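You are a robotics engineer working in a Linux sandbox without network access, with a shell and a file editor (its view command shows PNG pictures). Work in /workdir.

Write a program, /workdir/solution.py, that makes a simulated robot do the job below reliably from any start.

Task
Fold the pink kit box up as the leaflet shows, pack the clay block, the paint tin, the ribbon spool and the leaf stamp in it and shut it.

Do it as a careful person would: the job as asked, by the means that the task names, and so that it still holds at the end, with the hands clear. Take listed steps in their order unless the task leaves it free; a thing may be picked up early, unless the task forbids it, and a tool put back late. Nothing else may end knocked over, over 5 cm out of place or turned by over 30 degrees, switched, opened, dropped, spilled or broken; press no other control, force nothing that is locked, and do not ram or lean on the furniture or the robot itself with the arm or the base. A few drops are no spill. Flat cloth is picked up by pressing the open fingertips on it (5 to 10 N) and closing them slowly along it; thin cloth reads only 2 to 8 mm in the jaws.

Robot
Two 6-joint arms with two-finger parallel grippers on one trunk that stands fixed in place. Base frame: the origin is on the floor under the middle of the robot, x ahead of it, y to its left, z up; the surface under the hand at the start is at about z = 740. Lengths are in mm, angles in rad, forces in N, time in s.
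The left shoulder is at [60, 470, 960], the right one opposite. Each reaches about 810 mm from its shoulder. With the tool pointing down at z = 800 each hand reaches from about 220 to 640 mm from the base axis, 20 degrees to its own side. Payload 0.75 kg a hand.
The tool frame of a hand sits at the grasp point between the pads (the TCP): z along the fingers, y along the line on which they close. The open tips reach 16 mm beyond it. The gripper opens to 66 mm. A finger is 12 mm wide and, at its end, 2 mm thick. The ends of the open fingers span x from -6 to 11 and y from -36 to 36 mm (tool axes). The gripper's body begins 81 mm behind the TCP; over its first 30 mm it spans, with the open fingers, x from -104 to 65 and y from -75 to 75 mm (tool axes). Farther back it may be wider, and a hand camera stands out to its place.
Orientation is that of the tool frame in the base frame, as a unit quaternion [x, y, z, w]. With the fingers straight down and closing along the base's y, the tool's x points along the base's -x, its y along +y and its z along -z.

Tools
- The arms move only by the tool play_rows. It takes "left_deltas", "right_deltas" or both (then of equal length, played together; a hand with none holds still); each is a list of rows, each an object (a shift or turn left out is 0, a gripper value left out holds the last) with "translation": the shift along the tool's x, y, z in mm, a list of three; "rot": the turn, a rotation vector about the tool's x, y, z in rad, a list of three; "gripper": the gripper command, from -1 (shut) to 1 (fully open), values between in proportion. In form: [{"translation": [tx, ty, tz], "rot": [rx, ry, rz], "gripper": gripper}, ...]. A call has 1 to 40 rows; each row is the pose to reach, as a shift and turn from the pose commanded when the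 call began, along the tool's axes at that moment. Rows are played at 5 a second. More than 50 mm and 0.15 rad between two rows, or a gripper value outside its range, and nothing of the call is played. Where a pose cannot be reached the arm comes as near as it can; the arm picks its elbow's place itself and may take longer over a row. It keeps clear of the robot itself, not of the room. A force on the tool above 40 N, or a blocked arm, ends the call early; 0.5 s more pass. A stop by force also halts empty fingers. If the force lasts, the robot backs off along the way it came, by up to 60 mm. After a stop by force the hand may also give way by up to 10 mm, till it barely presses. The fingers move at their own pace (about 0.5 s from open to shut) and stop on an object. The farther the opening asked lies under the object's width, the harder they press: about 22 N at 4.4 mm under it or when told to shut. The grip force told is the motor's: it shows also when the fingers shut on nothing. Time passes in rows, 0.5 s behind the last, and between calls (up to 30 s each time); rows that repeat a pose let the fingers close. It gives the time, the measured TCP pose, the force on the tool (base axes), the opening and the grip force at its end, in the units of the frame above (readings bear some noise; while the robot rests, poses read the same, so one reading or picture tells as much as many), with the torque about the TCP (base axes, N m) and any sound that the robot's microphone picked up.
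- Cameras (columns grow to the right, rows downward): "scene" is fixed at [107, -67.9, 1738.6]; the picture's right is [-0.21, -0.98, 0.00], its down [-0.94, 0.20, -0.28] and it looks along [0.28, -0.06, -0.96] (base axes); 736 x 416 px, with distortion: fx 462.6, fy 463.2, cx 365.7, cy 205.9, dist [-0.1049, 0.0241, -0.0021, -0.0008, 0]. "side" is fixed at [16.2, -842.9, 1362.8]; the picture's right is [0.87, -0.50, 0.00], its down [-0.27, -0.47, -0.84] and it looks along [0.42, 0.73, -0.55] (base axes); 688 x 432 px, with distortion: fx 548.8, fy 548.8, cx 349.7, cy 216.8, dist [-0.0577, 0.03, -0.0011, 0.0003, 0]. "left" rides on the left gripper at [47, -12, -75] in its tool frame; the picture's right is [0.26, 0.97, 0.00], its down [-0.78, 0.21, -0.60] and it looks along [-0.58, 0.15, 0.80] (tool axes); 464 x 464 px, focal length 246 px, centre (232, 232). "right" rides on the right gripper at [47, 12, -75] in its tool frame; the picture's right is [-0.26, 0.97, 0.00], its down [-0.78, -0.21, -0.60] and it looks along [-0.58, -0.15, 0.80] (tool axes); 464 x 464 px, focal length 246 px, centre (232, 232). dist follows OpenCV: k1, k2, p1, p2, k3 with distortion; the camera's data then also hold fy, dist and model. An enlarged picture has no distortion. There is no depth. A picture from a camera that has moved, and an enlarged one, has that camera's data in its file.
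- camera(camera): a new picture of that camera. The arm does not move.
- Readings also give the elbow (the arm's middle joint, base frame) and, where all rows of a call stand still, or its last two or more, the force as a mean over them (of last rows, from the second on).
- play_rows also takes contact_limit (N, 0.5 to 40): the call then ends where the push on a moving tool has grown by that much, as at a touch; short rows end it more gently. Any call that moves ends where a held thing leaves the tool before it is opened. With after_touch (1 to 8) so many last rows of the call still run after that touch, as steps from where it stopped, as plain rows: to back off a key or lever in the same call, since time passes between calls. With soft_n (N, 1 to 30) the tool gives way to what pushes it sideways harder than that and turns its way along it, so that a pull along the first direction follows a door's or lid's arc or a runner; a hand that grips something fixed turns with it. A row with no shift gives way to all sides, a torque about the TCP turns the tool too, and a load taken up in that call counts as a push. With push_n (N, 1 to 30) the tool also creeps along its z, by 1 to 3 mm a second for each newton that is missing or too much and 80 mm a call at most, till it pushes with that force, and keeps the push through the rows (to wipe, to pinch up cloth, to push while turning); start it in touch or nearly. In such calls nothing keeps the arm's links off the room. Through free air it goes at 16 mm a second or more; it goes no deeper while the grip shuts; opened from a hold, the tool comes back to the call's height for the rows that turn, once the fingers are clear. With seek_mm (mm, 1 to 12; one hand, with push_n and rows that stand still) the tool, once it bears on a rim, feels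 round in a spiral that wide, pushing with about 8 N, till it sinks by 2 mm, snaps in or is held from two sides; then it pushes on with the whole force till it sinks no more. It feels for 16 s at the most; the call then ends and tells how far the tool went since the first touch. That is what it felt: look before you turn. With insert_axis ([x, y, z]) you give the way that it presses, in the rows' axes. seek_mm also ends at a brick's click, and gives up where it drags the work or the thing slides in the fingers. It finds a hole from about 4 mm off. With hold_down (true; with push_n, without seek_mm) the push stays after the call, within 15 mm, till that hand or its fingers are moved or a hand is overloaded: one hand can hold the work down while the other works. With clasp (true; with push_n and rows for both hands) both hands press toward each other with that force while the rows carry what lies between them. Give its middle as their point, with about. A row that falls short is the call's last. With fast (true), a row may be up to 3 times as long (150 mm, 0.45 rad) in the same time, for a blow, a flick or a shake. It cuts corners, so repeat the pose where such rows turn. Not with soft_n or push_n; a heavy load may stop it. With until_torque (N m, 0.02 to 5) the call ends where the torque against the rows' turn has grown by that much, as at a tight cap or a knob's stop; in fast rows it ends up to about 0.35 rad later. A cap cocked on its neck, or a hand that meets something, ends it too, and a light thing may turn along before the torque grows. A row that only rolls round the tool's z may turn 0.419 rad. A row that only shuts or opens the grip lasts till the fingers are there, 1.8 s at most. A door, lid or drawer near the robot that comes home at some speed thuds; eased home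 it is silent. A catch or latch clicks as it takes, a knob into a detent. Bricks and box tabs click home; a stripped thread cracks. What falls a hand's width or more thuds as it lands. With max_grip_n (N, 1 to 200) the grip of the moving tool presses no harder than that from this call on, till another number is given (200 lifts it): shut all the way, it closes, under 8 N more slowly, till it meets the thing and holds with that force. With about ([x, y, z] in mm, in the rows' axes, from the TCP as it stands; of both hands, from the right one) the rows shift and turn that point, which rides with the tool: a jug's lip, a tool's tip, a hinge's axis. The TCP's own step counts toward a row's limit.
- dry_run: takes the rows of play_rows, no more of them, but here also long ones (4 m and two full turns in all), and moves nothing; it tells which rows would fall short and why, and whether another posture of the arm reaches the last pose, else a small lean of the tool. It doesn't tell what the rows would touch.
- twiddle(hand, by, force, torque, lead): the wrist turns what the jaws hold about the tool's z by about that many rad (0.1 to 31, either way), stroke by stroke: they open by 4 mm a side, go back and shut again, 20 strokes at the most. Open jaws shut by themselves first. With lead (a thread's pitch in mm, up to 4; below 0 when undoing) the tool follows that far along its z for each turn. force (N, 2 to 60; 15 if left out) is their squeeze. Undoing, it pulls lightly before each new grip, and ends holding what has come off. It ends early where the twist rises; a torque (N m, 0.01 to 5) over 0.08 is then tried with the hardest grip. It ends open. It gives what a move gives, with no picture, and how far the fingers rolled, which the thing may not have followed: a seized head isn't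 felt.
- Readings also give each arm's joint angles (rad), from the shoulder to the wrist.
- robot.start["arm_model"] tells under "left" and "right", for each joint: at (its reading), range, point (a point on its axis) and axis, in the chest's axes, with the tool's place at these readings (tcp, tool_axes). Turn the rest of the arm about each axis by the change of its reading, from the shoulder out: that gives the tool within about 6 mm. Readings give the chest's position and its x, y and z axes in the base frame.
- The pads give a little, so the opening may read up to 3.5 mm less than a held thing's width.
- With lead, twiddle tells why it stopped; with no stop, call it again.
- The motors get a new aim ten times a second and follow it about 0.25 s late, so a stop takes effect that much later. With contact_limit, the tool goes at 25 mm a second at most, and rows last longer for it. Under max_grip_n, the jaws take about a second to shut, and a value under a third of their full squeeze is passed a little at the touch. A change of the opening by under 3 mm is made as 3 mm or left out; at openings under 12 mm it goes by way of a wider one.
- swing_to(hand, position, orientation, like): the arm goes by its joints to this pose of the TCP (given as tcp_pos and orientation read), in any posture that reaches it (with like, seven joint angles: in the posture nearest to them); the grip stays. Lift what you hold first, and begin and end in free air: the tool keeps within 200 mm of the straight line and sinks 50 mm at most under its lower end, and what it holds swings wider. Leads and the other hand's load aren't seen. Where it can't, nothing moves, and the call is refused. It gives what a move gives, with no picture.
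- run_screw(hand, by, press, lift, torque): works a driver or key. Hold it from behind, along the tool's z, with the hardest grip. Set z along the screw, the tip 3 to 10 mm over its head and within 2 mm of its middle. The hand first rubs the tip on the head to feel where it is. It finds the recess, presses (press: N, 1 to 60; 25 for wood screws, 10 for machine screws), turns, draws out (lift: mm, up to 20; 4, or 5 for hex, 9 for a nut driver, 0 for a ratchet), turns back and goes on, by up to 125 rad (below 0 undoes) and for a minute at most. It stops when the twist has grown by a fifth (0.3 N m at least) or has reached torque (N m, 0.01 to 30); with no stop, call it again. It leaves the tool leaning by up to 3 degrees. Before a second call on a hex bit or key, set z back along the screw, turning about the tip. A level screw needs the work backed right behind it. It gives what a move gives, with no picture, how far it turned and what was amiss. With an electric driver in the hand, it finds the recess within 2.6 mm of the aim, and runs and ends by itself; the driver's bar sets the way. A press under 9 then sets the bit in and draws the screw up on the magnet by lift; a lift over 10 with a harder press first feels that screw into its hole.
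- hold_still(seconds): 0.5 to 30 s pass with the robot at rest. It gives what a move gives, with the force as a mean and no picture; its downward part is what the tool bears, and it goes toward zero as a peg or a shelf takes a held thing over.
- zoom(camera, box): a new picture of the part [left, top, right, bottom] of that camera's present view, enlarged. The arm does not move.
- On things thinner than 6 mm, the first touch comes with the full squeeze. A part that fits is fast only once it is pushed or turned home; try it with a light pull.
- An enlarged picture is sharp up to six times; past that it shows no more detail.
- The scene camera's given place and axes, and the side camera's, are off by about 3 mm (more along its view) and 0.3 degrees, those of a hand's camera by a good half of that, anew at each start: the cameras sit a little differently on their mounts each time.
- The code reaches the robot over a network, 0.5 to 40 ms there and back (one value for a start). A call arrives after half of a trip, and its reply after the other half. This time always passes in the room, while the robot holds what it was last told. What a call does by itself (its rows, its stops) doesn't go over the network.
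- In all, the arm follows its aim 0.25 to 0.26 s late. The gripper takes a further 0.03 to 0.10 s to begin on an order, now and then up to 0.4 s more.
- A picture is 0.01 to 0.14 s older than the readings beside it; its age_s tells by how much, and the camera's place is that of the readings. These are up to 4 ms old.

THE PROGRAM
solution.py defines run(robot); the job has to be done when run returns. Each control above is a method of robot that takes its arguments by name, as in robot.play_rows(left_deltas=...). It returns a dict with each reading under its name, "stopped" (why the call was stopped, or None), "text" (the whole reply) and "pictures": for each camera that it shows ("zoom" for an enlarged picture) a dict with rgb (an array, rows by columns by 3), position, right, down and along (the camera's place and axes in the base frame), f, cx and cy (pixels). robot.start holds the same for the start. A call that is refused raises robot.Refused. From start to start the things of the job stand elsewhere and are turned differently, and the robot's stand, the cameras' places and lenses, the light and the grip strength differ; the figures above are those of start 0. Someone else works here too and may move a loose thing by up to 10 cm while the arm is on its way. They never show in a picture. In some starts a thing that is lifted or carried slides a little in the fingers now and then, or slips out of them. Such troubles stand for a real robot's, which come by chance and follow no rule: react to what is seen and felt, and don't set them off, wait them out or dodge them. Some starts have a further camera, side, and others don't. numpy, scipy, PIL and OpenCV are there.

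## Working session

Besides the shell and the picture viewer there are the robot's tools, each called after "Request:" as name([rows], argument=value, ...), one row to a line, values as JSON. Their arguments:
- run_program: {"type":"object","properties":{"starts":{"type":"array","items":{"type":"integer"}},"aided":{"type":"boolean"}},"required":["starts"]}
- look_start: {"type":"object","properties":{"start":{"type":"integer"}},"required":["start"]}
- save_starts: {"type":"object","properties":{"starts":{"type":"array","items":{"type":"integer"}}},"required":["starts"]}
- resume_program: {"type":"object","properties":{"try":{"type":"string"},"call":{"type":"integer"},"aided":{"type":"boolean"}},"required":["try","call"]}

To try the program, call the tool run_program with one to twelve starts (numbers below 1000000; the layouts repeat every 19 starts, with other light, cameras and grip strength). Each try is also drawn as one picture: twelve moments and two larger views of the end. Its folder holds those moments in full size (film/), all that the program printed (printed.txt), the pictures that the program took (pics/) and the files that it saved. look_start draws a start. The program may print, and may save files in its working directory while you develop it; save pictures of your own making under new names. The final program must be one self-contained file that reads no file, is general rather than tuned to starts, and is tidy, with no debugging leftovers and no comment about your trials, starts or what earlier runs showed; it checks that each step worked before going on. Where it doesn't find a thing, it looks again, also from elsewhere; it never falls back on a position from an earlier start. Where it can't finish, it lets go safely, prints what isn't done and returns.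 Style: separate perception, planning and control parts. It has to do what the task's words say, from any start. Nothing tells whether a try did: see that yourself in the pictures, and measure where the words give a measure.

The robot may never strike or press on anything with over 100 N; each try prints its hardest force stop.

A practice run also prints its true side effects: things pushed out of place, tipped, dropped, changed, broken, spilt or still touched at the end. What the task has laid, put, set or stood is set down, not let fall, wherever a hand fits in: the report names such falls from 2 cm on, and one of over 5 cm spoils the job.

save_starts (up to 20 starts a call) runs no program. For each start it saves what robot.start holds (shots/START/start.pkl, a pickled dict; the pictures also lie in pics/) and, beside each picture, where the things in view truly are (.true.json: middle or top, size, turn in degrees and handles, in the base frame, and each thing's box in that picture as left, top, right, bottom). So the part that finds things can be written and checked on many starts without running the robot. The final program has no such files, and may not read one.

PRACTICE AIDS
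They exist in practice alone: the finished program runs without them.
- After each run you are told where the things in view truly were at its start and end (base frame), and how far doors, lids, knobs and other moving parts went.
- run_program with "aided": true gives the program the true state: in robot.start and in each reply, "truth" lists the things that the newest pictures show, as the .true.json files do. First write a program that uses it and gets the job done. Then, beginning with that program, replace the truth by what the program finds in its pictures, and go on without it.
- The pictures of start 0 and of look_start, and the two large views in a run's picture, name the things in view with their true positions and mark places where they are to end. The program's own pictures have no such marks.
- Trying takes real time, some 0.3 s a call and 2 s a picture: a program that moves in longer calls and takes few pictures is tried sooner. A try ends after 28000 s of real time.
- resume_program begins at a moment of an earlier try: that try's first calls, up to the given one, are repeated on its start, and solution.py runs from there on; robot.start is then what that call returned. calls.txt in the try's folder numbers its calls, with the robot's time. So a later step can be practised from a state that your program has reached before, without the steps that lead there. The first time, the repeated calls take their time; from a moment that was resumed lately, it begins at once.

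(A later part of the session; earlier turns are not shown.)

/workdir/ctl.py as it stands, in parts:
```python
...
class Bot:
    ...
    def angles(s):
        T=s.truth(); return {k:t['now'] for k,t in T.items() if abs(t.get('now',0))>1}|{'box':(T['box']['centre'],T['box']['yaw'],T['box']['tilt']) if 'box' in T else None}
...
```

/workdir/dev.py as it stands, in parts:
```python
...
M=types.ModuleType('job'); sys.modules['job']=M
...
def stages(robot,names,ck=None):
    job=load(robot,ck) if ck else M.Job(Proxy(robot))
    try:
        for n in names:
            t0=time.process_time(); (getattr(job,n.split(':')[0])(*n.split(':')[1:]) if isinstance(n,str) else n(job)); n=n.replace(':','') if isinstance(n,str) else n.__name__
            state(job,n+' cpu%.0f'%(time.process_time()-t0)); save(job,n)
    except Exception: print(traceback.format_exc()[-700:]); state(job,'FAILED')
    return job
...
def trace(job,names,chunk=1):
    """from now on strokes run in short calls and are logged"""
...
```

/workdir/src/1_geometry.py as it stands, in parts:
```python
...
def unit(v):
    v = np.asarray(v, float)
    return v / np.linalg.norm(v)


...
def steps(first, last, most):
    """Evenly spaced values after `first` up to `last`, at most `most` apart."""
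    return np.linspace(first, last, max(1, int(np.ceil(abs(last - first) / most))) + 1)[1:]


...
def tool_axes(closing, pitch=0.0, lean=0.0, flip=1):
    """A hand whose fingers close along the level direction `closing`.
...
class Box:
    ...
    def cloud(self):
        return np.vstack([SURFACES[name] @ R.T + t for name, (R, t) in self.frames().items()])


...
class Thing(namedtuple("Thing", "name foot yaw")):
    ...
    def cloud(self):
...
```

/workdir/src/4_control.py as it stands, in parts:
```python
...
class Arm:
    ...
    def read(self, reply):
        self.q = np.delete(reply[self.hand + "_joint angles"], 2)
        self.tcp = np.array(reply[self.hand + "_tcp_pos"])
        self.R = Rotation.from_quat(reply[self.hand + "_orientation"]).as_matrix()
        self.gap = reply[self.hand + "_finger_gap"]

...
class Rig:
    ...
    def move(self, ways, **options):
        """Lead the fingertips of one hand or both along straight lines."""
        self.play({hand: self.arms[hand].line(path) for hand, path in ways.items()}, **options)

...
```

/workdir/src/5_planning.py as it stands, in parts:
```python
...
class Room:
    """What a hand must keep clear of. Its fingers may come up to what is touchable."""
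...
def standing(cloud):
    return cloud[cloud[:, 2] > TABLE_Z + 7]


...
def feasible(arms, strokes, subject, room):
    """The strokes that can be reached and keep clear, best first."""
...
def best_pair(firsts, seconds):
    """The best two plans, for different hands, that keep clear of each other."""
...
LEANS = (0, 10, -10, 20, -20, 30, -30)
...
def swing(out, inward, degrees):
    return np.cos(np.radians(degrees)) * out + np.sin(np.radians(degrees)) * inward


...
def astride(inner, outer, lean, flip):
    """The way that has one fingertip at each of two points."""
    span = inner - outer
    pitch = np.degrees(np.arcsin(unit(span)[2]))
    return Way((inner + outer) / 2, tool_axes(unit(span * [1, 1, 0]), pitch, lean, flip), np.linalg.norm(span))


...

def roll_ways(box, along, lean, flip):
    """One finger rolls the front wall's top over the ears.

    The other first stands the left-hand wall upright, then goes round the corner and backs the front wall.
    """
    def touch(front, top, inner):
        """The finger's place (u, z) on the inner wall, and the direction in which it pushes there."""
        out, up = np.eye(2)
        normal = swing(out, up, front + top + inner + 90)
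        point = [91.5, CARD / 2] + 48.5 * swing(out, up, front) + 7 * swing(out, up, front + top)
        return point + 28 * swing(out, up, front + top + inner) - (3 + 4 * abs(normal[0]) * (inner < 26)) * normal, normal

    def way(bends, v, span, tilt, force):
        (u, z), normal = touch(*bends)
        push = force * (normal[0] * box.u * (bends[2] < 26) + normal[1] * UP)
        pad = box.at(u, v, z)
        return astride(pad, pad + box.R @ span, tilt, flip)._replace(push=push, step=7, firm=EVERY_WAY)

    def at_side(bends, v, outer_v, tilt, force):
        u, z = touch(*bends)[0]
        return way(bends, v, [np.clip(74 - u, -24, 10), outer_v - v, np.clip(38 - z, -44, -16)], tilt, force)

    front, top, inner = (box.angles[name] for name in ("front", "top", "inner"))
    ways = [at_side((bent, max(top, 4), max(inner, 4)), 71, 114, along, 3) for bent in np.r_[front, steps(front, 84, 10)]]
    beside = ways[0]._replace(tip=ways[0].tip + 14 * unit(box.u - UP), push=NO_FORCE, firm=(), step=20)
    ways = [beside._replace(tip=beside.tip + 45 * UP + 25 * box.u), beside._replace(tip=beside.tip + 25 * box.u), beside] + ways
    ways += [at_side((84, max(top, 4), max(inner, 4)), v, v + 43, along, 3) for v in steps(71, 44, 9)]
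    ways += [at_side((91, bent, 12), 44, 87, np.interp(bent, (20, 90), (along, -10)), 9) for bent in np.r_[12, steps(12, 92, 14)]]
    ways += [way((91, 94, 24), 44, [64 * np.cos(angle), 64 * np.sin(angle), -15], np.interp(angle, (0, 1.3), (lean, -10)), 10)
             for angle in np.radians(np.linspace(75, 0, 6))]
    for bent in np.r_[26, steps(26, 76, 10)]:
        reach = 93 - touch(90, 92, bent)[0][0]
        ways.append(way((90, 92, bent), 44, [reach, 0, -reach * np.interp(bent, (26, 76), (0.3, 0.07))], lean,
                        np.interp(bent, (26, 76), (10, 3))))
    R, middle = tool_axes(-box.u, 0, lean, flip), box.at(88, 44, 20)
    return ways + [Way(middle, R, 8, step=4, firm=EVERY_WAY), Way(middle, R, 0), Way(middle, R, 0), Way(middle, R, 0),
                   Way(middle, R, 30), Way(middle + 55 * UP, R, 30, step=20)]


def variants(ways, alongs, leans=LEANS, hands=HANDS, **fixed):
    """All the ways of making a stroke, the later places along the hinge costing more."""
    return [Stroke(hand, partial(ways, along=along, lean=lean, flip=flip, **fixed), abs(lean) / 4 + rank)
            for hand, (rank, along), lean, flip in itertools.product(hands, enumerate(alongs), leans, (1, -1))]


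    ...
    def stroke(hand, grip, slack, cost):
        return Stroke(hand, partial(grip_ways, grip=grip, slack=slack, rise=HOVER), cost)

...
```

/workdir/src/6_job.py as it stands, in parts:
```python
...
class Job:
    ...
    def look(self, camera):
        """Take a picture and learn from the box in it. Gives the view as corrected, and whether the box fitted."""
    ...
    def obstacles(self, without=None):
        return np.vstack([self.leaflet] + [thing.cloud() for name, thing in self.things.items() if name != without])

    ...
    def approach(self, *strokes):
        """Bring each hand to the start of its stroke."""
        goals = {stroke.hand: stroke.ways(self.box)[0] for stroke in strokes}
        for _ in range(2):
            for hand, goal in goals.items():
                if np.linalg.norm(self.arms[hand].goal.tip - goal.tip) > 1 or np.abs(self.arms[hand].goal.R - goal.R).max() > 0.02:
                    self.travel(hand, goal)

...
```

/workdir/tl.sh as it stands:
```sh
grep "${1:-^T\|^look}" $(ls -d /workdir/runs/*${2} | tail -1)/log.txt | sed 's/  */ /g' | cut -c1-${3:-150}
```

View /workdir/start0/pics/000_scene.png

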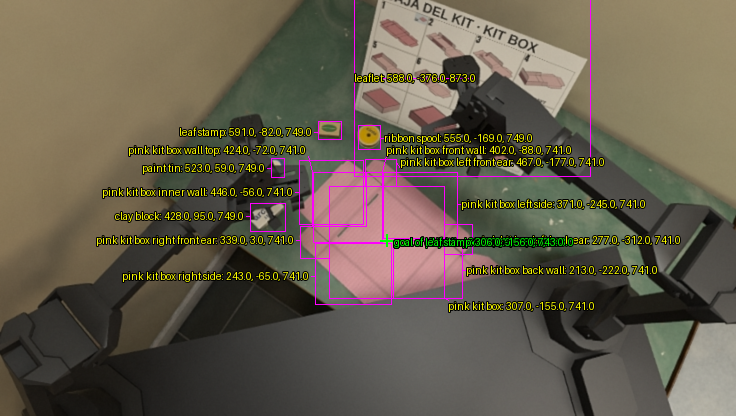

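```bash
cd /workdir && python3 - <<'E'
import re
p='src/5_planning.py'; s=open(p).read()
a=s.index('def roll_ways'); b=s.index('def variants')
new='''def roll_ways(box, along, lean, flip):
    """One finger rolls the front wall's top over the ears.

    The other first stands the left-hand wall upright, then goes round the corner and backs the front wall.
    """
    def touch(front, top, inner, lever):
        """The finger's place (u, z) on the inner wall, and the direction in which it pushes there."""
        out, up = np.eye(2)
        normal = swing(out, up, front + top + inner + 90)
        point = [91.5, CARD / 2] + 48.5 * swing(out, up, front) + 7 * swing(out, up, front + top)
        return point + lever * swing(out, up, front + top + inner) - (3 + 4 * abs(normal[0]) * (inner < 26)) * normal, normal

    def way(bends, v, span, tilt, force):
        (u, z), normal = touch(*bends)
        push = force * (normal[0] * box.u * (bends[2] < 26) + normal[1] * UP)
        pad = box.at(u, v, z)
        return astride(pad, pad + box.R @ span, tilt, flip)._replace(push=push, step=7, firm=EVERY_WAY)

    def at_side(bends, v, outer_v, tilt, force):
        u, z = touch(*bends)[0]
        return way(bends, v, [np.clip(74 - u, -24, 10), outer_v - v, np.clip(38 - z, -44, -16)], tilt, force)

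    top, inner = (max(box.angles[name], 4) for name in ("top", "inner"))
    front = box.angles["front"]
    ways = [at_side((bent, top, inner, 28), 71, 114, along, 3) for bent in np.r_[front, steps(front, 84, 10)]]
    beside = ways[0]._replace(tip=ways[0].tip + 14 * unit(box.u - UP), push=NO_FORCE, firm=(), step=20)
    ways = [beside._replace(tip=beside.tip + 45 * UP + 25 * box.u), beside._replace(tip=beside.tip + 25 * box.u), beside] + ways
    ways += [at_side((84, top, inner, 28), v, v + 43, along, 3) for v in steps(71, 44, 9)]
    ways += [at_side((91, bent, 12, np.interp(bent, (40, 92), (28, 34))), 44, 87, np.interp(bent, (20, 90), (along, -10)), 9)
             for bent in np.r_[12, steps(12, 92, 14)]]
    ways += [way((91, 94, 24, 36), 44, [64 * np.cos(angle), 64 * np.sin(angle), -15], np.interp(angle, (0, 1.3), (lean, -10)), 9)
             for angle in np.radians(np.linspace(75, 0, 6))]
    for bent in np.r_[26, steps(26, 56, 10)]:
        reach = 93 - touch(90, 94, bent, 37)[0][0]
        ways.append(way((90, 94, bent, 37), 44, [reach, 0, -reach * np.interp(bent, (26, 56), (0.3, 0.1))], lean,
                        np.interp(bent, (26, 56), (9, 5))))
    return ways


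'''
s=s[:a]+new+s[b:]
open(p,'w').write(s)
E
cat > solution.py <<'E'
exec(open('/workdir/dev.py').read())
P=['front','top','inner','side-','side+','front ear-','front ear+']
def roll_a(job):
    trace(job,P,9)
    self=job
    strokes,holds,folds=variants(roll_ways, (-35, -28, -42), (0, 10), ["left"]),variants(prop_ways, (-15, -30, -45), LEANS[:5], ["right"]), TRAY
    before, after = self.box.cloud(), self.box.bent(folds).cloud()
    still = before[np.linalg.norm(after - before, axis=1) < 15]
    workers = feasible(self.arms, strokes, self.box, Room(self.obstacles(), still))
    upright = np.vstack([standing(before), standing(after)])
    holders = feasible(self.arms, holds, self.box, Room(self.obstacles(), upright))
    worker, holder = M.best_pair(workers, holders)
    self.approach(holder, worker)
    self.look(worker.hand)
    self.rig.move({holder.hand: holder.ways(self.box)})
    self.rig.stroke(worker.hand, worker.ways(self.box), holder.hand)
    job.kw=worker.ways.keywords
def run(robot):
    stages(robot,[roll_a],'/workdir/runs/033_start2/ck_raise_front.pkl')
E
```

```text
(no output)
```

Request:
resume_program(try="033_start2", call=246, aided=true)

```text
start 2: the program ran to its end; ended at 413 s after 43 calls; force stops 0; side effects: kit box is still touched; kit box front is still touched; kit box inner is still touched; picture: runs/038_start2/film.png
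truly, at the start (base frame, mm): pink kit box middle [280.0, -105.0, 741.0], turned 140.0 degrees; clay block middle [487.0, 77.0, 749.0], turned -51.0 degrees; pink kit box inside top [279.0, -106.0, 743.0], turned 140.0 degrees; paint tin middle [531.0, -36.0, 749.0], turned -168.0 degrees; ribbon spool middle [426.0, -257.0, 749.0], turned -105.0 degrees; leaf stamp middle [599.0, -121.0, 749.0], turned -129.0 degrees; leaflet middle [469.0, -500.0, 873.0], turned -143.0 degrees; pink kit box left side middle [364.0, -176.0, 741.0], turned to 0.0 degrees (shut 90.0, open 0.0); pink kit box left back ear middle [290.0, -264.0, 741.0], turned to 0.0 degrees (shut 90.0, open 0.0); pink kit box left front ear middle [440.0, -87.0, 741.0], turned to -0.0 degrees (shut 90.0, open 0.0); pink kit box right front ear middle [271.0, 56.0, 741.0], turned to -0.0 degrees (shut 90.0, open 0.0); pink kit box left lid wing middle [209.0, -345.0, 741.0], turned to 0.0 degrees (shut 90.0, open 0.0); pink kit box front wall middle [354.0, -16.0, 741.0], turned to -0.0 degrees (shut 90.0, open 0.0); pink kit box wall top middle [372.0, 4.0, 741.0], turned to -0.0 degrees (shut 90.0, open 0.0); pink kit box inner wall middle [390.0, 25.0, 741.0], turned to 0.0 degrees (shut 90.0, open 0.0); pink kit box right side middle [195.0, -33.0, 741.0], turned to 0.0 degrees (shut 90.0, open 0.0)
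truly, at the end (base frame, mm): pink kit box middle [367.0, -41.0, 741.0], turned 138.0 degrees; clay block middle [523.0, 258.0, 749.0], turned 8.0 degrees; pink kit box inside top [366.0, -42.0, 743.0], turned 138.0 degrees; paint tin middle [555.0, -198.0, 749.0], turned -168.0 degrees; ribbon spool middle [463.0, -290.0, 749.0], turned -135.0 degrees; leaf stamp middle [599.0, -121.0, 749.0], turned -129.0 degrees; pink kit box right front ear middle [383.0, 63.0, 766.0], turned to 89.6 degrees (shut 90.0, open 0.0); pink kit box inner wall middle [413.0, 11.0, 771.0], turned to 43.6 degrees (shut 90.0, open 0.0); pink kit box wall top middle [426.0, 25.0, 789.0], turned to 96.4 degrees (shut 90.0, open 0.0); pink kit box front wall middle [428.0, 28.0, 766.0], turned to 89.8 degrees (shut 90.0, open 0.0); pink kit box left side middle [432.0, -98.0, 766.0], turned to 89.9 degrees (shut 90.0, open 0.0); pink kit box left back ear middle [356.0, -185.0, 765.0], turned to -1.0 degrees (shut 90.0, open 0.0); pink kit box left front ear middle [469.0, -13.0, 766.0], turned to 89.6 degrees (shut 90.0, open 0.0); pink kit box right side middle [302.0, 17.0, 766.0], turned to 89.9 degrees (shut 90.0, open 0.0); pink kit box back wall middle [290.0, -127.0, 741.0], turned to 0.1 degrees (shut 90.0, open 0.0); pink kit box right back ear middle [226.0, -70.0, 765.0], turned to 0.3 degrees (shut 90.0, open 0.0)
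truly, parts that move: pink kit box left side turns from 90 (shut) to 0 (open) degrees: 0 at the start, 0 to 90.1 on the way, 89.9 at the end; pink kit box left back ear turns from 90 (shut) to 0 (open) degrees: 0 at the start, -1 to 0 on the way, -1 at the end; pink kit box left front ear turns from 90 (shut) to 0 (open) degrees: -0 at the start, -0 to 92.6 on the way, 89.6 at the end; pink kit box right front ear turns from 90 (shut) to 0 (open) degrees: -0 at the start, -0 to 93.1 on the way, 89.6 at the end; pink kit box left lid wing turns from 90 (shut) to 0 (open) degrees: 0 at the start, 0 to 0.1 on the way, 0.1 at the end; pink kit box front wall turns from 90 (shut) to 0 (open) degrees: -0 at the start, -0 to 90.6 on the way, 89.8 at the end; pink kit box wall top turns from 90 (shut) to 0 (open) degrees: -0 at the start, -0 to 96.7 on the way, 96.4 at the end; pink kit box inner wall turns from 90 (shut) to 0 (open) degrees: 0 at the start, 0 to 43.6 on the way, 43.6 at the end
roll_a cpu1 #289 t=412 box [227.3 289.1] 46.3 err [-1.9 -2.8 -1.7] front=45/90 top=0/96 inner=2/44 side+=62/90 side-=63/90 frontE+=69/90 frontE-=58/90
```

```bash
cd /workdir && ./tl.sh '^T' '' 170 | tail -28
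```

```text
T at 91,67,63 push -3,0,0 lag 3,-1,1 gap 66/66 | 86 3 2 87 90 89 89 | box 1,0,0 0 F 9 23
T at 77,67,62 push -8,0,-4 lag 5,-2,2 gap 62/62 | 91 16 12 87 92 90 90 | box 1,0,0 0 F 7 26
T at 77,67,62 push -8,0,-4 lag 7,-3,2 gap 62/62 | 91 15 12 87 92 90 90 | box 1,0,0 0 F 6 24
T at 76,67,59 push -7,0,-6 lag 7,-4,3 gap 61/63 | 91 23 13 87 92 90 90 | box 1,0,0 0 F 11 23
T at 72,68,54 push -6,0,-7 lag 7,-5,6 gap 58/59 | 91 38 13 87 92 90 90 | box 1,0,0 0 F 11 26
T at 73,68,55 push -6,0,-7 lag 6,-7,7 gap 58/59 | 91 38 11 87 92 90 90 | box 1,0,0 0 F 4 25
T at 72,67,53 push -4,0,-8 lag 2,-7,8 gap 55/55 | 91 48 12 87 92 90 90 | box 1,0,0 0 F 9 23
T at 72,67,53 push -4,0,-8 lag 0,-7,9 gap 55/55 | 91 48 12 87 92 90 90 | box 1,0,0 0 F 11 22
T at 72,66,53 push -4,0,-8 lag -2,-8,10 gap 55/55 | 91 48 12 87 92 90 90 | box 2,-1,0 0 F 12 23
T at 69,65,48 push -2,0,-9 lag -7,-7,11 gap 51/51 | 91 64 11 88 92 90 90 | box 2,-1,0 0 F 12 21
T at 68,65,48 push -2,0,-9 lag -11,-6,12 gap 51/52 | 90 64 11 88 92 90 90 | box 2,-1,0 0 F 11 21
T at 67,65,48 push -2,0,-9 lag -14,-6,14 gap 51/52 | 90 65 11 88 92 90 90 | box 1,-1,0 0 F 9 22
T at 59,65,49 push 0,0,-9 lag -12,-5,9 gap 47/48 | 90 69 17 88 92 90 90 | box 1,-1,0 0 F 14 22
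T at 58,64,47 push 0,0,-9 lag -11,-5,9 gap 47/48 | 90 70 18 88 92 90 90 | box 1,-1,0 0 F 9 22
T at 56,65,40 push 2,0,-9 lag -10,-4,6 gap 47/48 | 90 71 30 88 92 90 90 | box 1,-1,0 0 F 9 21
T at 58,71,32 push 4,0,-8 lag -8,0,4 gap 66/66 | 89 84 29 89 89 90 90 | box 1,-1,0 0 F 5 25
T at 58,74,29 push 4,0,-8 lag -7,-1,5 gap 66/66 | 89 88 28 89 89 90 90 | box 1,-1,0 0 F 10 23
T at 67,73,27 push 4,0,-8 lag -7,-3,7 gap 66/65 | 89 91 28 89 89 90 90 | box 2,-1,0 0 F 8 22
T at 75,68,27 push 4,0,-8 lag -8,-4,8 gap 66/65 | 89 92 27 89 89 90 90 | box 2,-1,0 0 F 11 22
T at 80,61,28 push 4,0,-8 lag -8,-4,8 gap 66/66 | 89 92 26 89 89 90 90 | box 2,-1,0 0 F 10 22
T at 84,53,27 push 4,0,-8 lag -9,-4,10 gap 66/66 | 89 93 26 89 89 90 90 | box 2,-1,0 0 F 11 21
T at 86,44,27 push 4,0,-8 lag -11,-4,10 gap 66/66 | 89 93 24 90 90 90 90 | box 2,-1,0 0 F 11 22
T at 74,42,28 push 0,0,-8 lag -10,-2,9 gap 44/45 | 90 91 24 89 89 93 93 | box 2,-1,0 0 F 11 23
T at 75,44,27 push 0,0,-6 lag -10,-2,5 gap 40/39 | 90 95 27 90 90 92 93 | box 1,1,0 0 F 5 17
T at 77,41,25 push 0,0,-4 lag -9,1,2 gap 35/36 | 90 97 33 90 90 90 91 | box 1,1,0 0 F 11 16
T at 75,43,27 push 0,0,-4 lag -6,2,-3 gap 35/36 | 90 96 30 90 90 90 91 | box -1,1,0 1 F 14 16
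T at 78,43,27 push 0,0,-3 lag -6,3,-10 gap 30/28 | 90 96 43 90 90 90 90 | box -1,1,0 1 F 17 15
T at 77,41,23 push 0,0,-3 lag -4,6,-11 gap 30/31 | 90 96 44 90 90 90 90 | box -1,1,0 1 F 7 16
```

```bash
cd /workdir && cat > solution.py <<'E'
exec(open('/workdir/dev.py').read())
P=['front','top','inner','side-','side+','front ear-','front ear+']
def roll_b(job):
    trace(job,P,9)
    box=job.box; k=job.kw; print(k)
    def W(u,z,gap,pitch=0,push=NO_FORCE,firm=()):
        return Way(box.at(u,44,z),tool_axes(-box.u,pitch,k['lean'],k['flip']),gap,push,4,firm)
    for w in [W(79,18,26,5,-3*UP),W(82,14,20,3,-2*UP),W(85,12,12,0),W(87,12,0,0),W(87,12,0,0),W(87,13,0,4),W(87,14,0,8),W(87,14,0,8),W(87,13,0,0),W(87,12,0,0,-10*UP),W(87,12,0,0,-18*UP),W(87,12,0,0),W(87,12,30,0),W(87,12,30,0)]:
        job.rig.stroke('left',[w],'right')
def run(robot):
    stages(robot,[roll_b],'/workdir/runs/038_start2/ck_roll_a.pkl')
E
```

```text
(no output)
```

Request:
resume_program(try="038_start2", call=289, aided=true)

```text
start 2: the program ran to its end; ended at 428 s after 15 calls; force stops 0; side effects: kit box is still touched; kit box inner is still touched; picture: runs/039_start2/film.png
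truly, at the start (base frame, mm): pink kit box middle [280.0, -105.0, 741.0], turned 140.0 degrees; clay block middle [487.0, 77.0, 749.0], turned -51.0 degrees; pink kit box inside top [279.0, -106.0, 743.0], turned 140.0 degrees; paint tin middle [531.0, -36.0, 749.0], turned -168.0 degrees; ribbon spool middle [426.0, -257.0, 749.0], turned -105.0 degrees; leaf stamp middle [599.0, -121.0, 749.0], turned -129.0 degrees; leaflet middle [469.0, -500.0, 873.0], turned -143.0 degrees; pink kit box left side middle [364.0, -176.0, 741.0], turned to 0.0 degrees (shut 90.0, open 0.0); pink kit box left back ear middle [290.0, -264.0, 741.0], turned to 0.0 degrees (shut 90.0, open 0.0); pink kit box left front ear middle [440.0, -87.0, 741.0], turned to -0.0 degrees (shut 90.0, open 0.0); pink kit box right front ear middle [271.0, 56.0, 741.0], turned to -0.0 degrees (shut 90.0, open 0.0); pink kit box left lid wing middle [209.0, -345.0, 741.0], turned to 0.0 degrees (shut 90.0, open 0.0); pink kit box front wall middle [354.0, -16.0, 741.0], turned to -0.0 degrees (shut 90.0, open 0.0); pink kit box wall top middle [372.0, 4.0, 741.0], turned to -0.0 degrees (shut 90.0, open 0.0); pink kit box inner wall middle [390.0, 25.0, 741.0], turned to 0.0 degrees (shut 90.0, open 0.0); pink kit box right side middle [195.0, -33.0, 741.0], turned to 0.0 degrees (shut 90.0, open 0.0)
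truly, at the end (base frame, mm): pink kit box middle [368.0, -41.0, 741.0], turned 137.0 degrees; clay block middle [523.0, 258.0, 749.0], turned 8.0 degrees; pink kit box inside top [367.0, -42.0, 743.0], turned 137.0 degrees; paint tin middle [555.0, -198.0, 749.0], turned -168.0 degrees; ribbon spool middle [463.0, -290.0, 749.0], turned -135.0 degrees; leaf stamp middle [599.0, -121.0, 749.0], turned -129.0 degrees; pink kit box wall top middle [430.0, 25.0, 790.0], turned to 83.3 degrees (shut 90.0, open 0.0); pink kit box right front ear middle [386.0, 63.0, 766.0], turned to 89.4 degrees (shut 90.0, open 0.0); pink kit box inner wall middle [416.0, 10.0, 774.0], turned to 53.4 degrees (shut 90.0, open 0.0); pink kit box front wall middle [432.0, 27.0, 766.0], turned to 87.2 degrees (shut 90.0, open 0.0); pink kit box left side middle [432.0, -100.0, 766.0], turned to 88.7 degrees (shut 90.0, open 0.0); pink kit box left back ear middle [354.0, -185.0, 765.0], turned to -1.0 degrees (shut 90.0, open 0.0); pink kit box left front ear middle [471.0, -15.0, 766.0], turned to 89.4 degrees (shut 90.0, open 0.0); pink kit box back wall middle [290.0, -126.0, 742.0], turned to 0.2 degrees (shut 90.0, open 0.0); pink kit box right side middle [305.0, 18.0, 766.0], turned to 88.7 degrees (shut 90.0, open 0.0); pink kit box right back ear middle [226.0, -66.0, 765.0], turned to 0.2 degrees (shut 90.0, open 0.0)
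truly, parts that move: pink kit box left side turns from 90 (shut) to 0 (open) degrees: 0 at the start, 0 to 90.1 on the way, 88.7 at the end; pink kit box left back ear turns from 90 (shut) to 0 (open) degrees: 0 at the start, -1 to 0 on the way, -1 at the end; pink kit box left front ear turns from 90 (shut) to 0 (open) degrees: -0 at the start, -0 to 92.6 on the way, 89.4 at the end; pink kit box right front ear turns from 90 (shut) to 0 (open) degrees: -0 at the start, -0 to 93.1 on the way, 89.4 at the end; pink kit box left lid wing turns from 90 (shut) to 0 (open) degrees: 0 at the start, 0 to 0.1 on the way, 0.1 at the end; pink kit box front wall turns from 90 (shut) to 0 (open) degrees: -0 at the start, -0 to 90.6 on the way, 87.2 at the end; pink kit box wall top turns from 90 (shut) to 0 (open) degrees: -0 at the start, -0 to 96.7 on the way, 83.3 at the end; pink kit box inner wall turns from 90 (shut) to 0 (open) degrees: 0 at the start, 0 to 68 on the way, 53.4 at the end
{'along': -42, 'lean': 0, 'flip': -1}
roll_b cpu0 #304 t=428 box [227.3 289.1] 46.3 err [-2.9 -2.8 -0.7] front=45/87 top=0/83 inner=2/53 side+=62/89 side-=63/89 frontE+=69/89 frontE-=58/89
```

```bash
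cd /workdir && ./tl.sh '^T' '' 170 | tail -28
```

```text
T at 79,41,27 push 0,0,-3 lag 0,3,-9 gap 26/27 | 88 96 46 90 90 90 90 | box 0,0,0 1 F 6 15
T at 82,41,26 push 0,0,-2 lag 0,3,-12 gap 20/20 | 89 95 61 90 90 90 90 | box -1,1,0 0 F 5 15
T at 84,40,26 push 0,0,0 lag 1,4,-14 gap 12/17 | 89 95 65 90 90 90 90 | box 1,-1,0 -1 F 15 13
T at 84,40,26 push 0,0,0 lag 3,4,-14 gap 0/17 | 89 95 65 90 90 90 90 | box 0,0,0 0 F 11 14
T at 84,40,26 push 0,0,0 lag 3,4,-14 gap 0/17 | 89 95 65 90 90 90 90 | box 0,0,0 0 F 11 14
T at 84,39,27 push 0,0,0 lag 3,5,-14 gap 0/17 | 89 94 66 90 90 90 90 | box 0,0,0 0 F 10 15
T at 85,38,27 push 0,0,0 lag 2,6,-13 gap 0/16 | 89 94 66 90 90 90 90 | box 1,-1,0 0 F 12 12
T at 85,38,27 push 0,0,0 lag 2,6,-13 gap 0/16 | 89 94 66 90 90 90 90 | box 0,0,0 0 F 10 14
T at 85,38,29 push 0,0,0 lag 2,6,-16 gap 0/16 | 89 94 66 90 90 90 90 | box 0,0,0 0 F 12 13
T at 86,38,29 push 0,0,-10 lag 1,6,-17 gap 0/16 | 89 94 66 90 90 90 90 | box 0,0,0 0 F 18 13
T at 86,38,29 push 0,0,-18 lag 1,6,-17 gap 0/16 | 89 94 67 90 90 90 90 | box 0,0,0 0 F 25 13
T at 86,37,31 push 0,0,0 lag 1,7,-19 gap 0/16 | 89 93 68 89 89 90 90 | box 1,-1,2 -1 F 6 17
T at 84,34,34 push 0,0,0 lag 3,10,-22 gap 30/31 | 87 84 54 89 89 89 89 | box -1,1,-2 0 F 2 14
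T at 84,34,34 push 0,0,0 lag 3,10,-22 gap 30/31 | 87 83 53 89 89 89 89 | box 0,0,0 0 F 2 13
```

```bash
cd /workdir && cat > solution.py <<'E'
exec(open('/workdir/dev.py').read())
P=['front','top','inner','side-','side+','front ear-','front ear+']
def roll_b(job):
    trace(job,P,9)
    box=job.box; k=job.kw
    def W(u,z,gap,pitch=0,push=NO_FORCE,firm=()):
        return Way(box.at(u,44,z),tool_axes(-box.u,pitch,k['lean'],k['flip']),gap,push,4,firm)
    job.rig.stroke('left',[W(77,15,36,4,-12*UP,EVERY_WAY),W(77,11,36,2,-12*UP,EVERY_WAY),W(77,8,36,0,-12*UP,EVERY_WAY)],'right')
    for w in [W(80,8,28,0,-6*UP),W(84,8,18,0,-3*UP),W(87,8,8,0),W(88,8,0,0),W(88,8,0,0),W(88,8,0,4),W(88,8,0,8),W(88,8,0,8),W(88,8,0,0),W(88,8,0,0,-10*UP),W(88,8,0,0),W(88,8,30,0),W(88,8,30,0)]:
        job.rig.stroke('left',[w],'right')
def run(robot):
    stages(robot,[roll_b],'/workdir/runs/038_start2/ck_roll_a.pkl')
E
```

```text
(no output)
```

Request:
resume_program(try="038_start2", call=289, aided=true)

```text
start 2: the program ran to its end; ended at 427 s after 16 calls; force stops 0; side effects: kit box is still touched; picture: runs/040_start2/film.png
truly, at the start (base frame, mm): pink kit box middle [280.0, -105.0, 741.0], turned 140.0 degrees; clay block middle [487.0, 77.0, 749.0], turned -51.0 degrees; pink kit box inside top [279.0, -106.0, 743.0], turned 140.0 degrees; paint tin middle [531.0, -36.0, 749.0], turned -168.0 degrees; ribbon spool middle [426.0, -257.0, 749.0], turned -105.0 degrees; leaf stamp middle [599.0, -121.0, 749.0], turned -129.0 degrees; leaflet middle [469.0, -500.0, 873.0], turned -143.0 degrees; pink kit box left side middle [364.0, -176.0, 741.0], turned to 0.0 degrees (shut 90.0, open 0.0); pink kit box left back ear middle [290.0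, -264.0, 741.0], turned to 0.0 degrees (shut 90.0, open 0.0); pink kit box left front ear middle [440.0, -87.0, 741.0], turned to -0.0 degrees (shut 90.0, open 0.0); pink kit box right front ear middle [271.0, 56.0, 741.0], turned to -0.0 degrees (shut 90.0, open 0.0); pink kit box left lid wing middle [209.0, -345.0, 741.0], turned to 0.0 degrees (shut 90.0, open 0.0); pink kit box front wall middle [354.0, -16.0, 741.0], turned to -0.0 degrees (shut 90.0, open 0.0); pink kit box wall top middle [372.0, 4.0, 741.0], turned to -0.0 degrees (shut 90.0, open 0.0); pink kit box inner wall middle [390.0, 25.0, 741.0], turned to 0.0 degrees (shut 90.0, open 0.0); pink kit box right side middle [195.0, -33.0, 741.0], turned to 0.0 degrees (shut 90.0, open 0.0)
truly, at the end (base frame, mm): pink kit box middle [369.0, -40.0, 741.0], turned 137.0 degrees; clay block middle [523.0, 258.0, 749.0], turned 8.0 degrees; pink kit box inside top [367.0, -42.0, 743.0], turned 137.0 degrees; paint tin middle [555.0, -198.0, 749.0], turned -168.0 degrees; ribbon spool middle [463.0, -290.0, 749.0], turned -135.0 degrees; leaf stamp middle [599.0, -121.0, 749.0], turned -129.0 degrees; pink kit box right front ear middle [387.0, 64.0, 766.0], turned to 89.6 degrees (shut 90.0, open 0.0); pink kit box wall top middle [429.0, 24.0, 790.0], turned to 75.3 degrees (shut 90.0, open 0.0); pink kit box inner wall middle [427.0, 21.0, 768.0], turned to 103.6 degrees (shut 90.0, open 0.0); pink kit box front wall middle [431.0, 26.0, 766.0], turned to 89.6 degrees (shut 90.0, open 0.0); pink kit box left side middle [432.0, -100.0, 766.0], turned to 88.5 degrees (shut 90.0, open 0.0); pink kit box left back ear middle [353.0, -184.0, 765.0], turned to -1.0 degrees (shut 90.0, open 0.0); pink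 kit box left front ear middle [471.0, -16.0, 766.0], turned to 89.6 degrees (shut 90.0, open 0.0); pink kit box back wall middle [289.0, -125.0, 741.0], turned to 0.2 degrees (shut 90.0, open 0.0); pink kit box right side middle [305.0, 19.0, 766.0], turned to 88.5 degrees (shut 90.0, open 0.0); pink kit box right back ear middle [226.0, -65.0, 765.0], turned to 0.2 degrees (shut 90.0, open 0.0)
truly, parts that move: pink kit box left side turns from 90 (shut) to 0 (open) degrees: 0 at the start, 0 to 90 on the way, 88.5 at the end; pink kit box left back ear turns from 90 (shut) to 0 (open) degrees: 0 at the start, -1 to 0 on the way, -1 at the end; pink kit box left front ear turns from 90 (shut) to 0 (open) degrees: -0 at the start, -0 to 89.6 on the way, 89.6 at the end; pink kit box right front ear turns from 90 (shut) to 0 (open) degrees: -0 at the start, -0 to 89.6 on the way, 89.6 at the end; pink kit box left lid wing turns from 90 (shut) to 0 (open) degrees: 0 at the start, 0 to 0.1 on the way, 0.1 at the end; pink kit box front wall turns from 90 (shut) to 0 (open) degrees: -0 at the start, -0 to 89.9 on the way, 89.6 at the end; pink kit box wall top turns from 90 (shut) to 0 (open) degrees: -0 at the start, -0 to 97.1 on the way, 75.3 at the end; pink kit box inner wall turns from 90 (shut) to 0 (open) degrees: 0 at the start, 0 to 108.7 on the way, 103.6 at the end
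roll_b cpu0 #305 t=427 box [227.3 289.1] 46.3 err [-3.9 -3.8 -0.7] front=45/90 top=0/75 inner=2/104 side+=62/88 side-=63/88 frontE+=69/90 frontE-=58/nan
```

```bash
cd /workdir && ./tl.sh '^T' '' 170 | tail -28
```

```text
T at 78,43,19 push 0,0,-12 lag -1,1,-4 gap 36/37 | 90 97 45 90 90 nan 90 | box 0,0,0 0 F 8 15
T at 76,44,12 push 0,0,-12 lag 1,1,-4 gap 36/37 | 90 97 48 90 90 nan 90 | box 0,0,0 0 F 7 15
T at 76,44,7 push 0,0,-12 lag 1,0,-2 gap 36/37 | 89 97 52 90 90 nan 90 | box 0,0,0 0 F 10 15
T at 80,45,8 push 0,0,-6 lag 0,-1,0 gap 28/26 | 89 96 63 90 90 nan 90 | box 0,0,0 0 F 6 15
T at 83,42,12 push 0,0,-3 lag 1,2,-4 gap 18/20 | 89 86 78 89 89 nan 90 | box 1,-1,1 0 F 11 16
T at 90,41,15 push 0,0,0 lag -3,3,-7 gap 8/8 | 90 72 108 88 88 nan 90 | box 1,-1,1 -1 F 9 16
T at 90,41,15 push 0,0,0 lag -2,3,-7 gap 0/8 | 90 72 108 88 88 nan 90 | box 0,0,0 0 F 12 17
T at 90,41,16 push 0,0,0 lag -2,3,-8 gap 0/8 | 90 72 108 88 88 nan 90 | box 0,0,0 0 F 12 17
T at 90,41,15 push 0,0,0 lag -2,3,-7 gap 0/9 | 90 72 108 88 88 nan 90 | box 0,0,0 0 F 14 14
T at 89,41,14 push 0,0,0 lag -1,3,-6 gap 0/10 | 90 71 109 88 88 nan 90 | box 1,1,-1 0 F 15 13
T at 89,41,14 push 0,0,0 lag -1,3,-6 gap 0/10 | 90 71 109 88 88 nan 90 | box 0,0,0 0 F 17 14
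T at 90,41,15 push 0,0,0 lag -2,3,-7 gap 0/8 | 90 73 107 88 88 nan 90 | box 0,0,0 0 F 12 16
T at 90,42,13 push 0,0,-10 lag -2,2,-5 gap 0/8 | 90 74 107 88 88 nan 90 | box -1,1,-1 0 F 10 14
T at 90,41,15 push 0,0,0 lag -2,3,-7 gap 0/8 | 90 74 107 88 88 nan 90 | box 1,-1,2 0 F 9 17
T at 90,35,26 push 0,0,0 lag -2,9,-18 gap 30/30 | 90 75 104 88 88 nan 90 | box 0,0,-2 0 F 5 15
T at 89,35,26 push 0,0,0 lag -1,9,-18 gap 30/30 | 90 75 104 88 88 nan 90 | box 0,0,0 0 F 4 16
```

```bash
cd /workdir && cat > solution.py <<'E'
exec(open('/workdir/dev.py').read())
P=['front','top','inner','side-','side+','front ear-','front ear+']
def roll_c(job):
    trace(job,P,9); M.JOINTS=1
    box=job.box; k=job.kw
    def W(u,z,gap,pitch=0,push=NO_FORCE,firm=(),v=44,lean=0):
        return Way(box.at(u,v,z),tool_axes(-box.u,pitch,lean,k['flip']),gap,push,10,firm)
    for w in [W(88,8,30),W(88,40,30),W(88,70,30),W(88,70,0),W(88,70,0),W(88,60,0),W(88,60,0),W(88,53,0,0,-5*UP,(box.u,)),W(88,52,0,0,-12*UP),W(88,52,0,0,-20*UP),W(88,52,0,0,-26*UP),W(88,52,0,0),W(88,70,0)]:
        job.rig.stroke('left',[w],'right')
def run(robot):
    stages(robot,[roll_c],'/workdir/runs/040_start2/ck_roll_b.pkl')
E
tail -18 runs/040_start2/calls.txt | cut -c1-150
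```

```text
288 411.6 s play_rows
289 412.5 s play_rows
290 413.5 s play_rows
291 414.5 s play_rows
292 415.2 s play_rows
293 416.1 s play_rows
294 417.6 s play_rows
295 418.9 s play_rows
296 419.6 s play_rows
297 420.3 s play_rows
298 421.1 s play_rows
299 421.8 s play_rows
300 422.5 s play_rows
301 423.4 s play_rows
302 424.4 s play_rows
303 425.3 s play_rows
304 426.6 s play_rows
305 427.4 s play_rows
```

Request:
resume_program(try="040_start2", call=305, aided=true)

```text
start 2: the program ran to its end; ended at 440 s after 13 calls; force stops 0; side effects: kit box is still touched; picture: runs/041_start2/film.png
truly, at the start (base frame, mm): pink kit box middle [280.0, -105.0, 741.0], turned 140.0 degrees; clay block middle [487.0, 77.0, 749.0], turned -51.0 degrees; pink kit box inside top [279.0, -106.0, 743.0], turned 140.0 degrees; paint tin middle [531.0, -36.0, 749.0], turned -168.0 degrees; ribbon spool middle [426.0, -257.0, 749.0], turned -105.0 degrees; leaf stamp middle [599.0, -121.0, 749.0], turned -129.0 degrees; leaflet middle [469.0, -500.0, 873.0], turned -143.0 degrees; pink kit box left side middle [364.0, -176.0, 741.0], turned to 0.0 degrees (shut 90.0, open 0.0); pink kit box left back ear middle [290.0, -264.0, 741.0], turned to 0.0 degrees (shut 90.0, open 0.0); pink kit box left front ear middle [440.0, -87.0, 741.0], turned to -0.0 degrees (shut 90.0, open 0.0); pink kit box right front ear middle [271.0, 56.0, 741.0], turned to -0.0 degrees (shut 90.0, open 0.0); pink kit box left lid wing middle [209.0, -345.0, 741.0], turned to 0.0 degrees (shut 90.0, open 0.0); pink kit box front wall middle [354.0, -16.0, 741.0], turned to -0.0 degrees (shut 90.0, open 0.0); pink kit box wall top middle [372.0, 4.0, 741.0], turned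 to -0.0 degrees (shut 90.0, open 0.0); pink kit box inner wall middle [390.0, 25.0, 741.0], turned to 0.0 degrees (shut 90.0, open 0.0); pink kit box right side middle [195.0, -33.0, 741.0], turned to 0.0 degrees (shut 90.0, open 0.0)
truly, at the end (base frame, mm): pink kit box middle [368.0, -40.0, 741.0], turned 137.0 degrees; clay block middle [523.0, 258.0, 749.0], turned 8.0 degrees; pink kit box inside top [367.0, -42.0, 743.0], turned 137.0 degrees; paint tin middle [555.0, -198.0, 749.0], turned -168.0 degrees; ribbon spool middle [463.0, -290.0, 749.0], turned -135.0 degrees; leaf stamp middle [599.0, -121.0, 749.0], turned -129.0 degrees; pink kit box left side middle [432.0, -100.0, 766.0], turned to 88.7 degrees (shut 90.0, open 0.0); pink kit box wall top middle [429.0, 24.0, 790.0], turned to 80.5 degrees (shut 90.0, open 0.0); pink kit box left back ear middle [353.0, -184.0, 765.0], turned to -1.0 degrees (shut 90.0, open 0.0); pink kit box right front ear middle [387.0, 64.0, 766.0], turned to 89.6 degrees (shut 90.0, open 0.0); pink kit box inner wall middle [426.0, 21.0, 767.0], turned to 98.5 degrees (shut 90.0, open 0.0); pink kit box front wall middle [431.0, 26.0, 766.0], turned to 89.5 degrees (shut 90.0, open 0.0); pink kit box back wall middle [289.0, -125.0, 741.0], turned to 0.2 degrees (shut 90.0, open 0.0); pink kit box left front ear middle [471.0, -16.0, 766.0], turned to 89.6 degrees (shut 90.0, open 0.0); pink kit box right side middle [305.0, 19.0, 766.0], turned to 88.7 degrees (shut 90.0, open 0.0); pink kit box right back ear middle [226.0, -65.0, 765.0], turned to 0.2 degrees (shut 90.0, open 0.0)
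truly, parts that move: pink kit box left side turns from 90 (shut) to 0 (open) degrees: 0 at the start, 0 to 90 on the way, 88.7 at the end; pink kit box left back ear turns from 90 (shut) to 0 (open) degrees: 0 at the start, -1 to 0 on the way, -1 at the end; pink kit box left front ear turns from 90 (shut) to 0 (open) degrees: -0 at the start, -0 to 89.6 on the way, 89.6 at the end; pink kit box right front ear turns from 90 (shut) to 0 (open) degrees: -0 at the start, -0 to 89.7 on the way, 89.6 at the end; pink kit box left lid wing turns from 90 (shut) to 0 (open) degrees: 0 at the start, 0 to 0.1 on the way, 0.1 at the end; pink kit box front wall turns from 90 (shut) to 0 (open) degrees: -0 at the start, -0 to 89.9 on the way, 89.5 at the end; pink kit box wall top turns from 90 (shut) to 0 (open) degrees: -0 at the start, -0 to 97.1 on the way, 80.5 at the end; pink kit box inner wall turns from 90 (shut) to 0 (open) degrees: 0 at the start, 0 to 108.7 on the way, 98.5 at the end
   [315] heard: click, click
roll_c cpu0 #318 t=440 box [227.3 289.1] 46.3 err [-2.9 -3.8 -0.7] front=45/90 top=0/80 inner=2/98 side+=62/89 side-=63/89 frontE+=69/90 frontE-=58/nan
```

```bash
cd /workdir && ./tl.sh '^T\|^J' '' 190 | tail -28
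```

```text
T at 90,35,27 push 0,0,0 lag -2,9,-19 gap 30/30 | 90 76 103 88 88 nan 90 | box 0,0,0 0 F 3 16
J q [ 908 887 1117 -73 1112 122] err [ -5 -26 -13 -1 7 -4] load [0 0 0 0 0 0] lead [ 3 -50 -16 -3 4 4] F [ 0.2 1.3 -2.8]
T at 89,38,55 push 0,0,0 lag -1,6,-15 gap 30/30 | 90 76 103 88 88 nan 90 | box 0,0,0 0 F 5 16
J q [ 909 836 1115 -73 1173 119] err [ -4 -22 -7 -2 5 -7] load [0 0 0 0 0 0] lead [ 3 -51 -16 -2 6 1] F [ 0.8 -0. -4.7]
T at 89,37,85 push 0,0,0 lag -1,7,-15 gap 30/30 | 90 76 103 88 88 nan 90 | box 0,0,0 0 F 4 16
J q [ 909 798 1080 -72 1244 113] err [ -4 -15 -22 -1 11 -12] load [0 0 0 0 0 0] lead [ 3 -51 -16 -1 6 -1] F [-0.7 1.3 -3.5]
T at 88,36,90 push 0,0,0 lag 0,8,-20 gap 0/0 | 90 76 103 88 88 nan 90 | box -1,1,0 0 F 13 15
J q [ 909 787 1084 -70 1239 113] err [ -4 -26 -18 1 6 -12] load [0 0 0 0 0 0] lead [ 3 -50 -16 -1 6 -1] F [ -2. -12.5 -1.5]
T at 88,36,90 push 0,0,0 lag 0,8,-20 gap 0/0 | 90 76 103 88 88 nan 90 | box 0,0,0 0 F 13 15
J q [ 909 787 1084 -70 1239 113] err [ -4 -26 -18 1 6 -12] load [0 0 0 0 0 0] lead [ 3 -50 -16 -1 6 -1] F [ -1.3 -12.6 -1.8]
T at 90,39,68 push 0,0,0 lag -2,5,-8 gap 0/0 | 90 76 103 88 88 nan 90 | box 0,0,0 0 F 3 15
J q [ 909 817 1101 -70 1213 115] err [ -4 -10 -9 1 2 -10] load [0 0 0 0 0 0] lead [ 3 -4 4 -1 -6 0] F [0.1 2.5 0.9]
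T at 90,40,68 push 0,0,0 lag -2,4,-8 gap 0/0 | 90 76 103 88 88 nan 90 | box 0,0,0 0 F 4 15
J q [ 909 819 1101 -70 1213 115] err [ -4 -8 -9 1 2 -10] load [0 0 0 0 0 0] lead [ 3 -4 4 -1 -6 0] F [0.3 3.6 1.6]
T at 89,41,58 push 0,0,-5 lag -1,3,-5 gap 0/0 | 90 76 103 88 88 nan 90 | box 0,0,0 0 F 4 15
J q [ 908 829 1114 -68 1194 115] err [ -5 -9 -1 3 -2 -10] load [0 8 5 1 0 0] lead [ 3 -4 4 2 -6 0] F [-0.9 -2.7 2.1]
T at 89,44,52 push 0,0,-12 lag -1,0,0 gap 0/0 | 90 79 100 89 89 nan 90 | box 0,0,0 0 F 9 15
J q [ 908 836 1122 -65 1185 115] err [ -5 -3 6 6 -9 -10] load [ 0 18 12 2 0 0] lead [ 3 -4 4 4 -6 0] F [-1.1 -6.1 6.7]
T at 89,44,52 push 0,0,-20 lag -1,0,0 gap 0/0 | 90 80 99 89 89 nan 90 | box 0,0,0 0 F 15 14
J q [ 908 833 1127 -63 1182 119] err [ -5 -6 11 8 -12 -6] load [ 0 31 20 4 -1 0] lead [ 3 -4 4 5 -6 1] F [-0.1 -5.9 13.7]
T at 89,44,52 push 0,0,-26 lag -1,0,0 gap 0/0 | 90 80 99 89 89 nan 90 | box 0,0,0 0 F 20 15
J q [ 908 833 1127 -63 1182 119] err [ -5 -6 11 8 -12 -6] load [ 0 40 25 5 -1 0] lead [ 3 -4 4 5 -6 1] F [-0.8 -9.5 17.4]
T at 90,37,68 push 0,0,0 lag -2,7,-16 gap 0/0 | 90 80 98 89 89 nan 90 | box 0,0,0 0 F 5 15
J q [ 909 815 1107 -73 1194 120] err [ -4 -24 -9 -2 0 -5] load [0 0 0 0 0 0] lead [ 3 -51 -16 -5 -1 0] F [-0.4 -3.9 -2.6]
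T at 90,39,85 push 0,0,0 lag -2,5,-15 gap 0/0 | 90 80 98 89 89 nan 90 | box 0,0,0 0 F 4 16
J q [ 909 785 1103 -73 1229 120] err [ -4 -28 1 -2 -4 -5] load [0 0 0 0 0 0] lead [ 3 -51 -16 -4 6 -1] F [ 0.1 1.2 -3.7]
```

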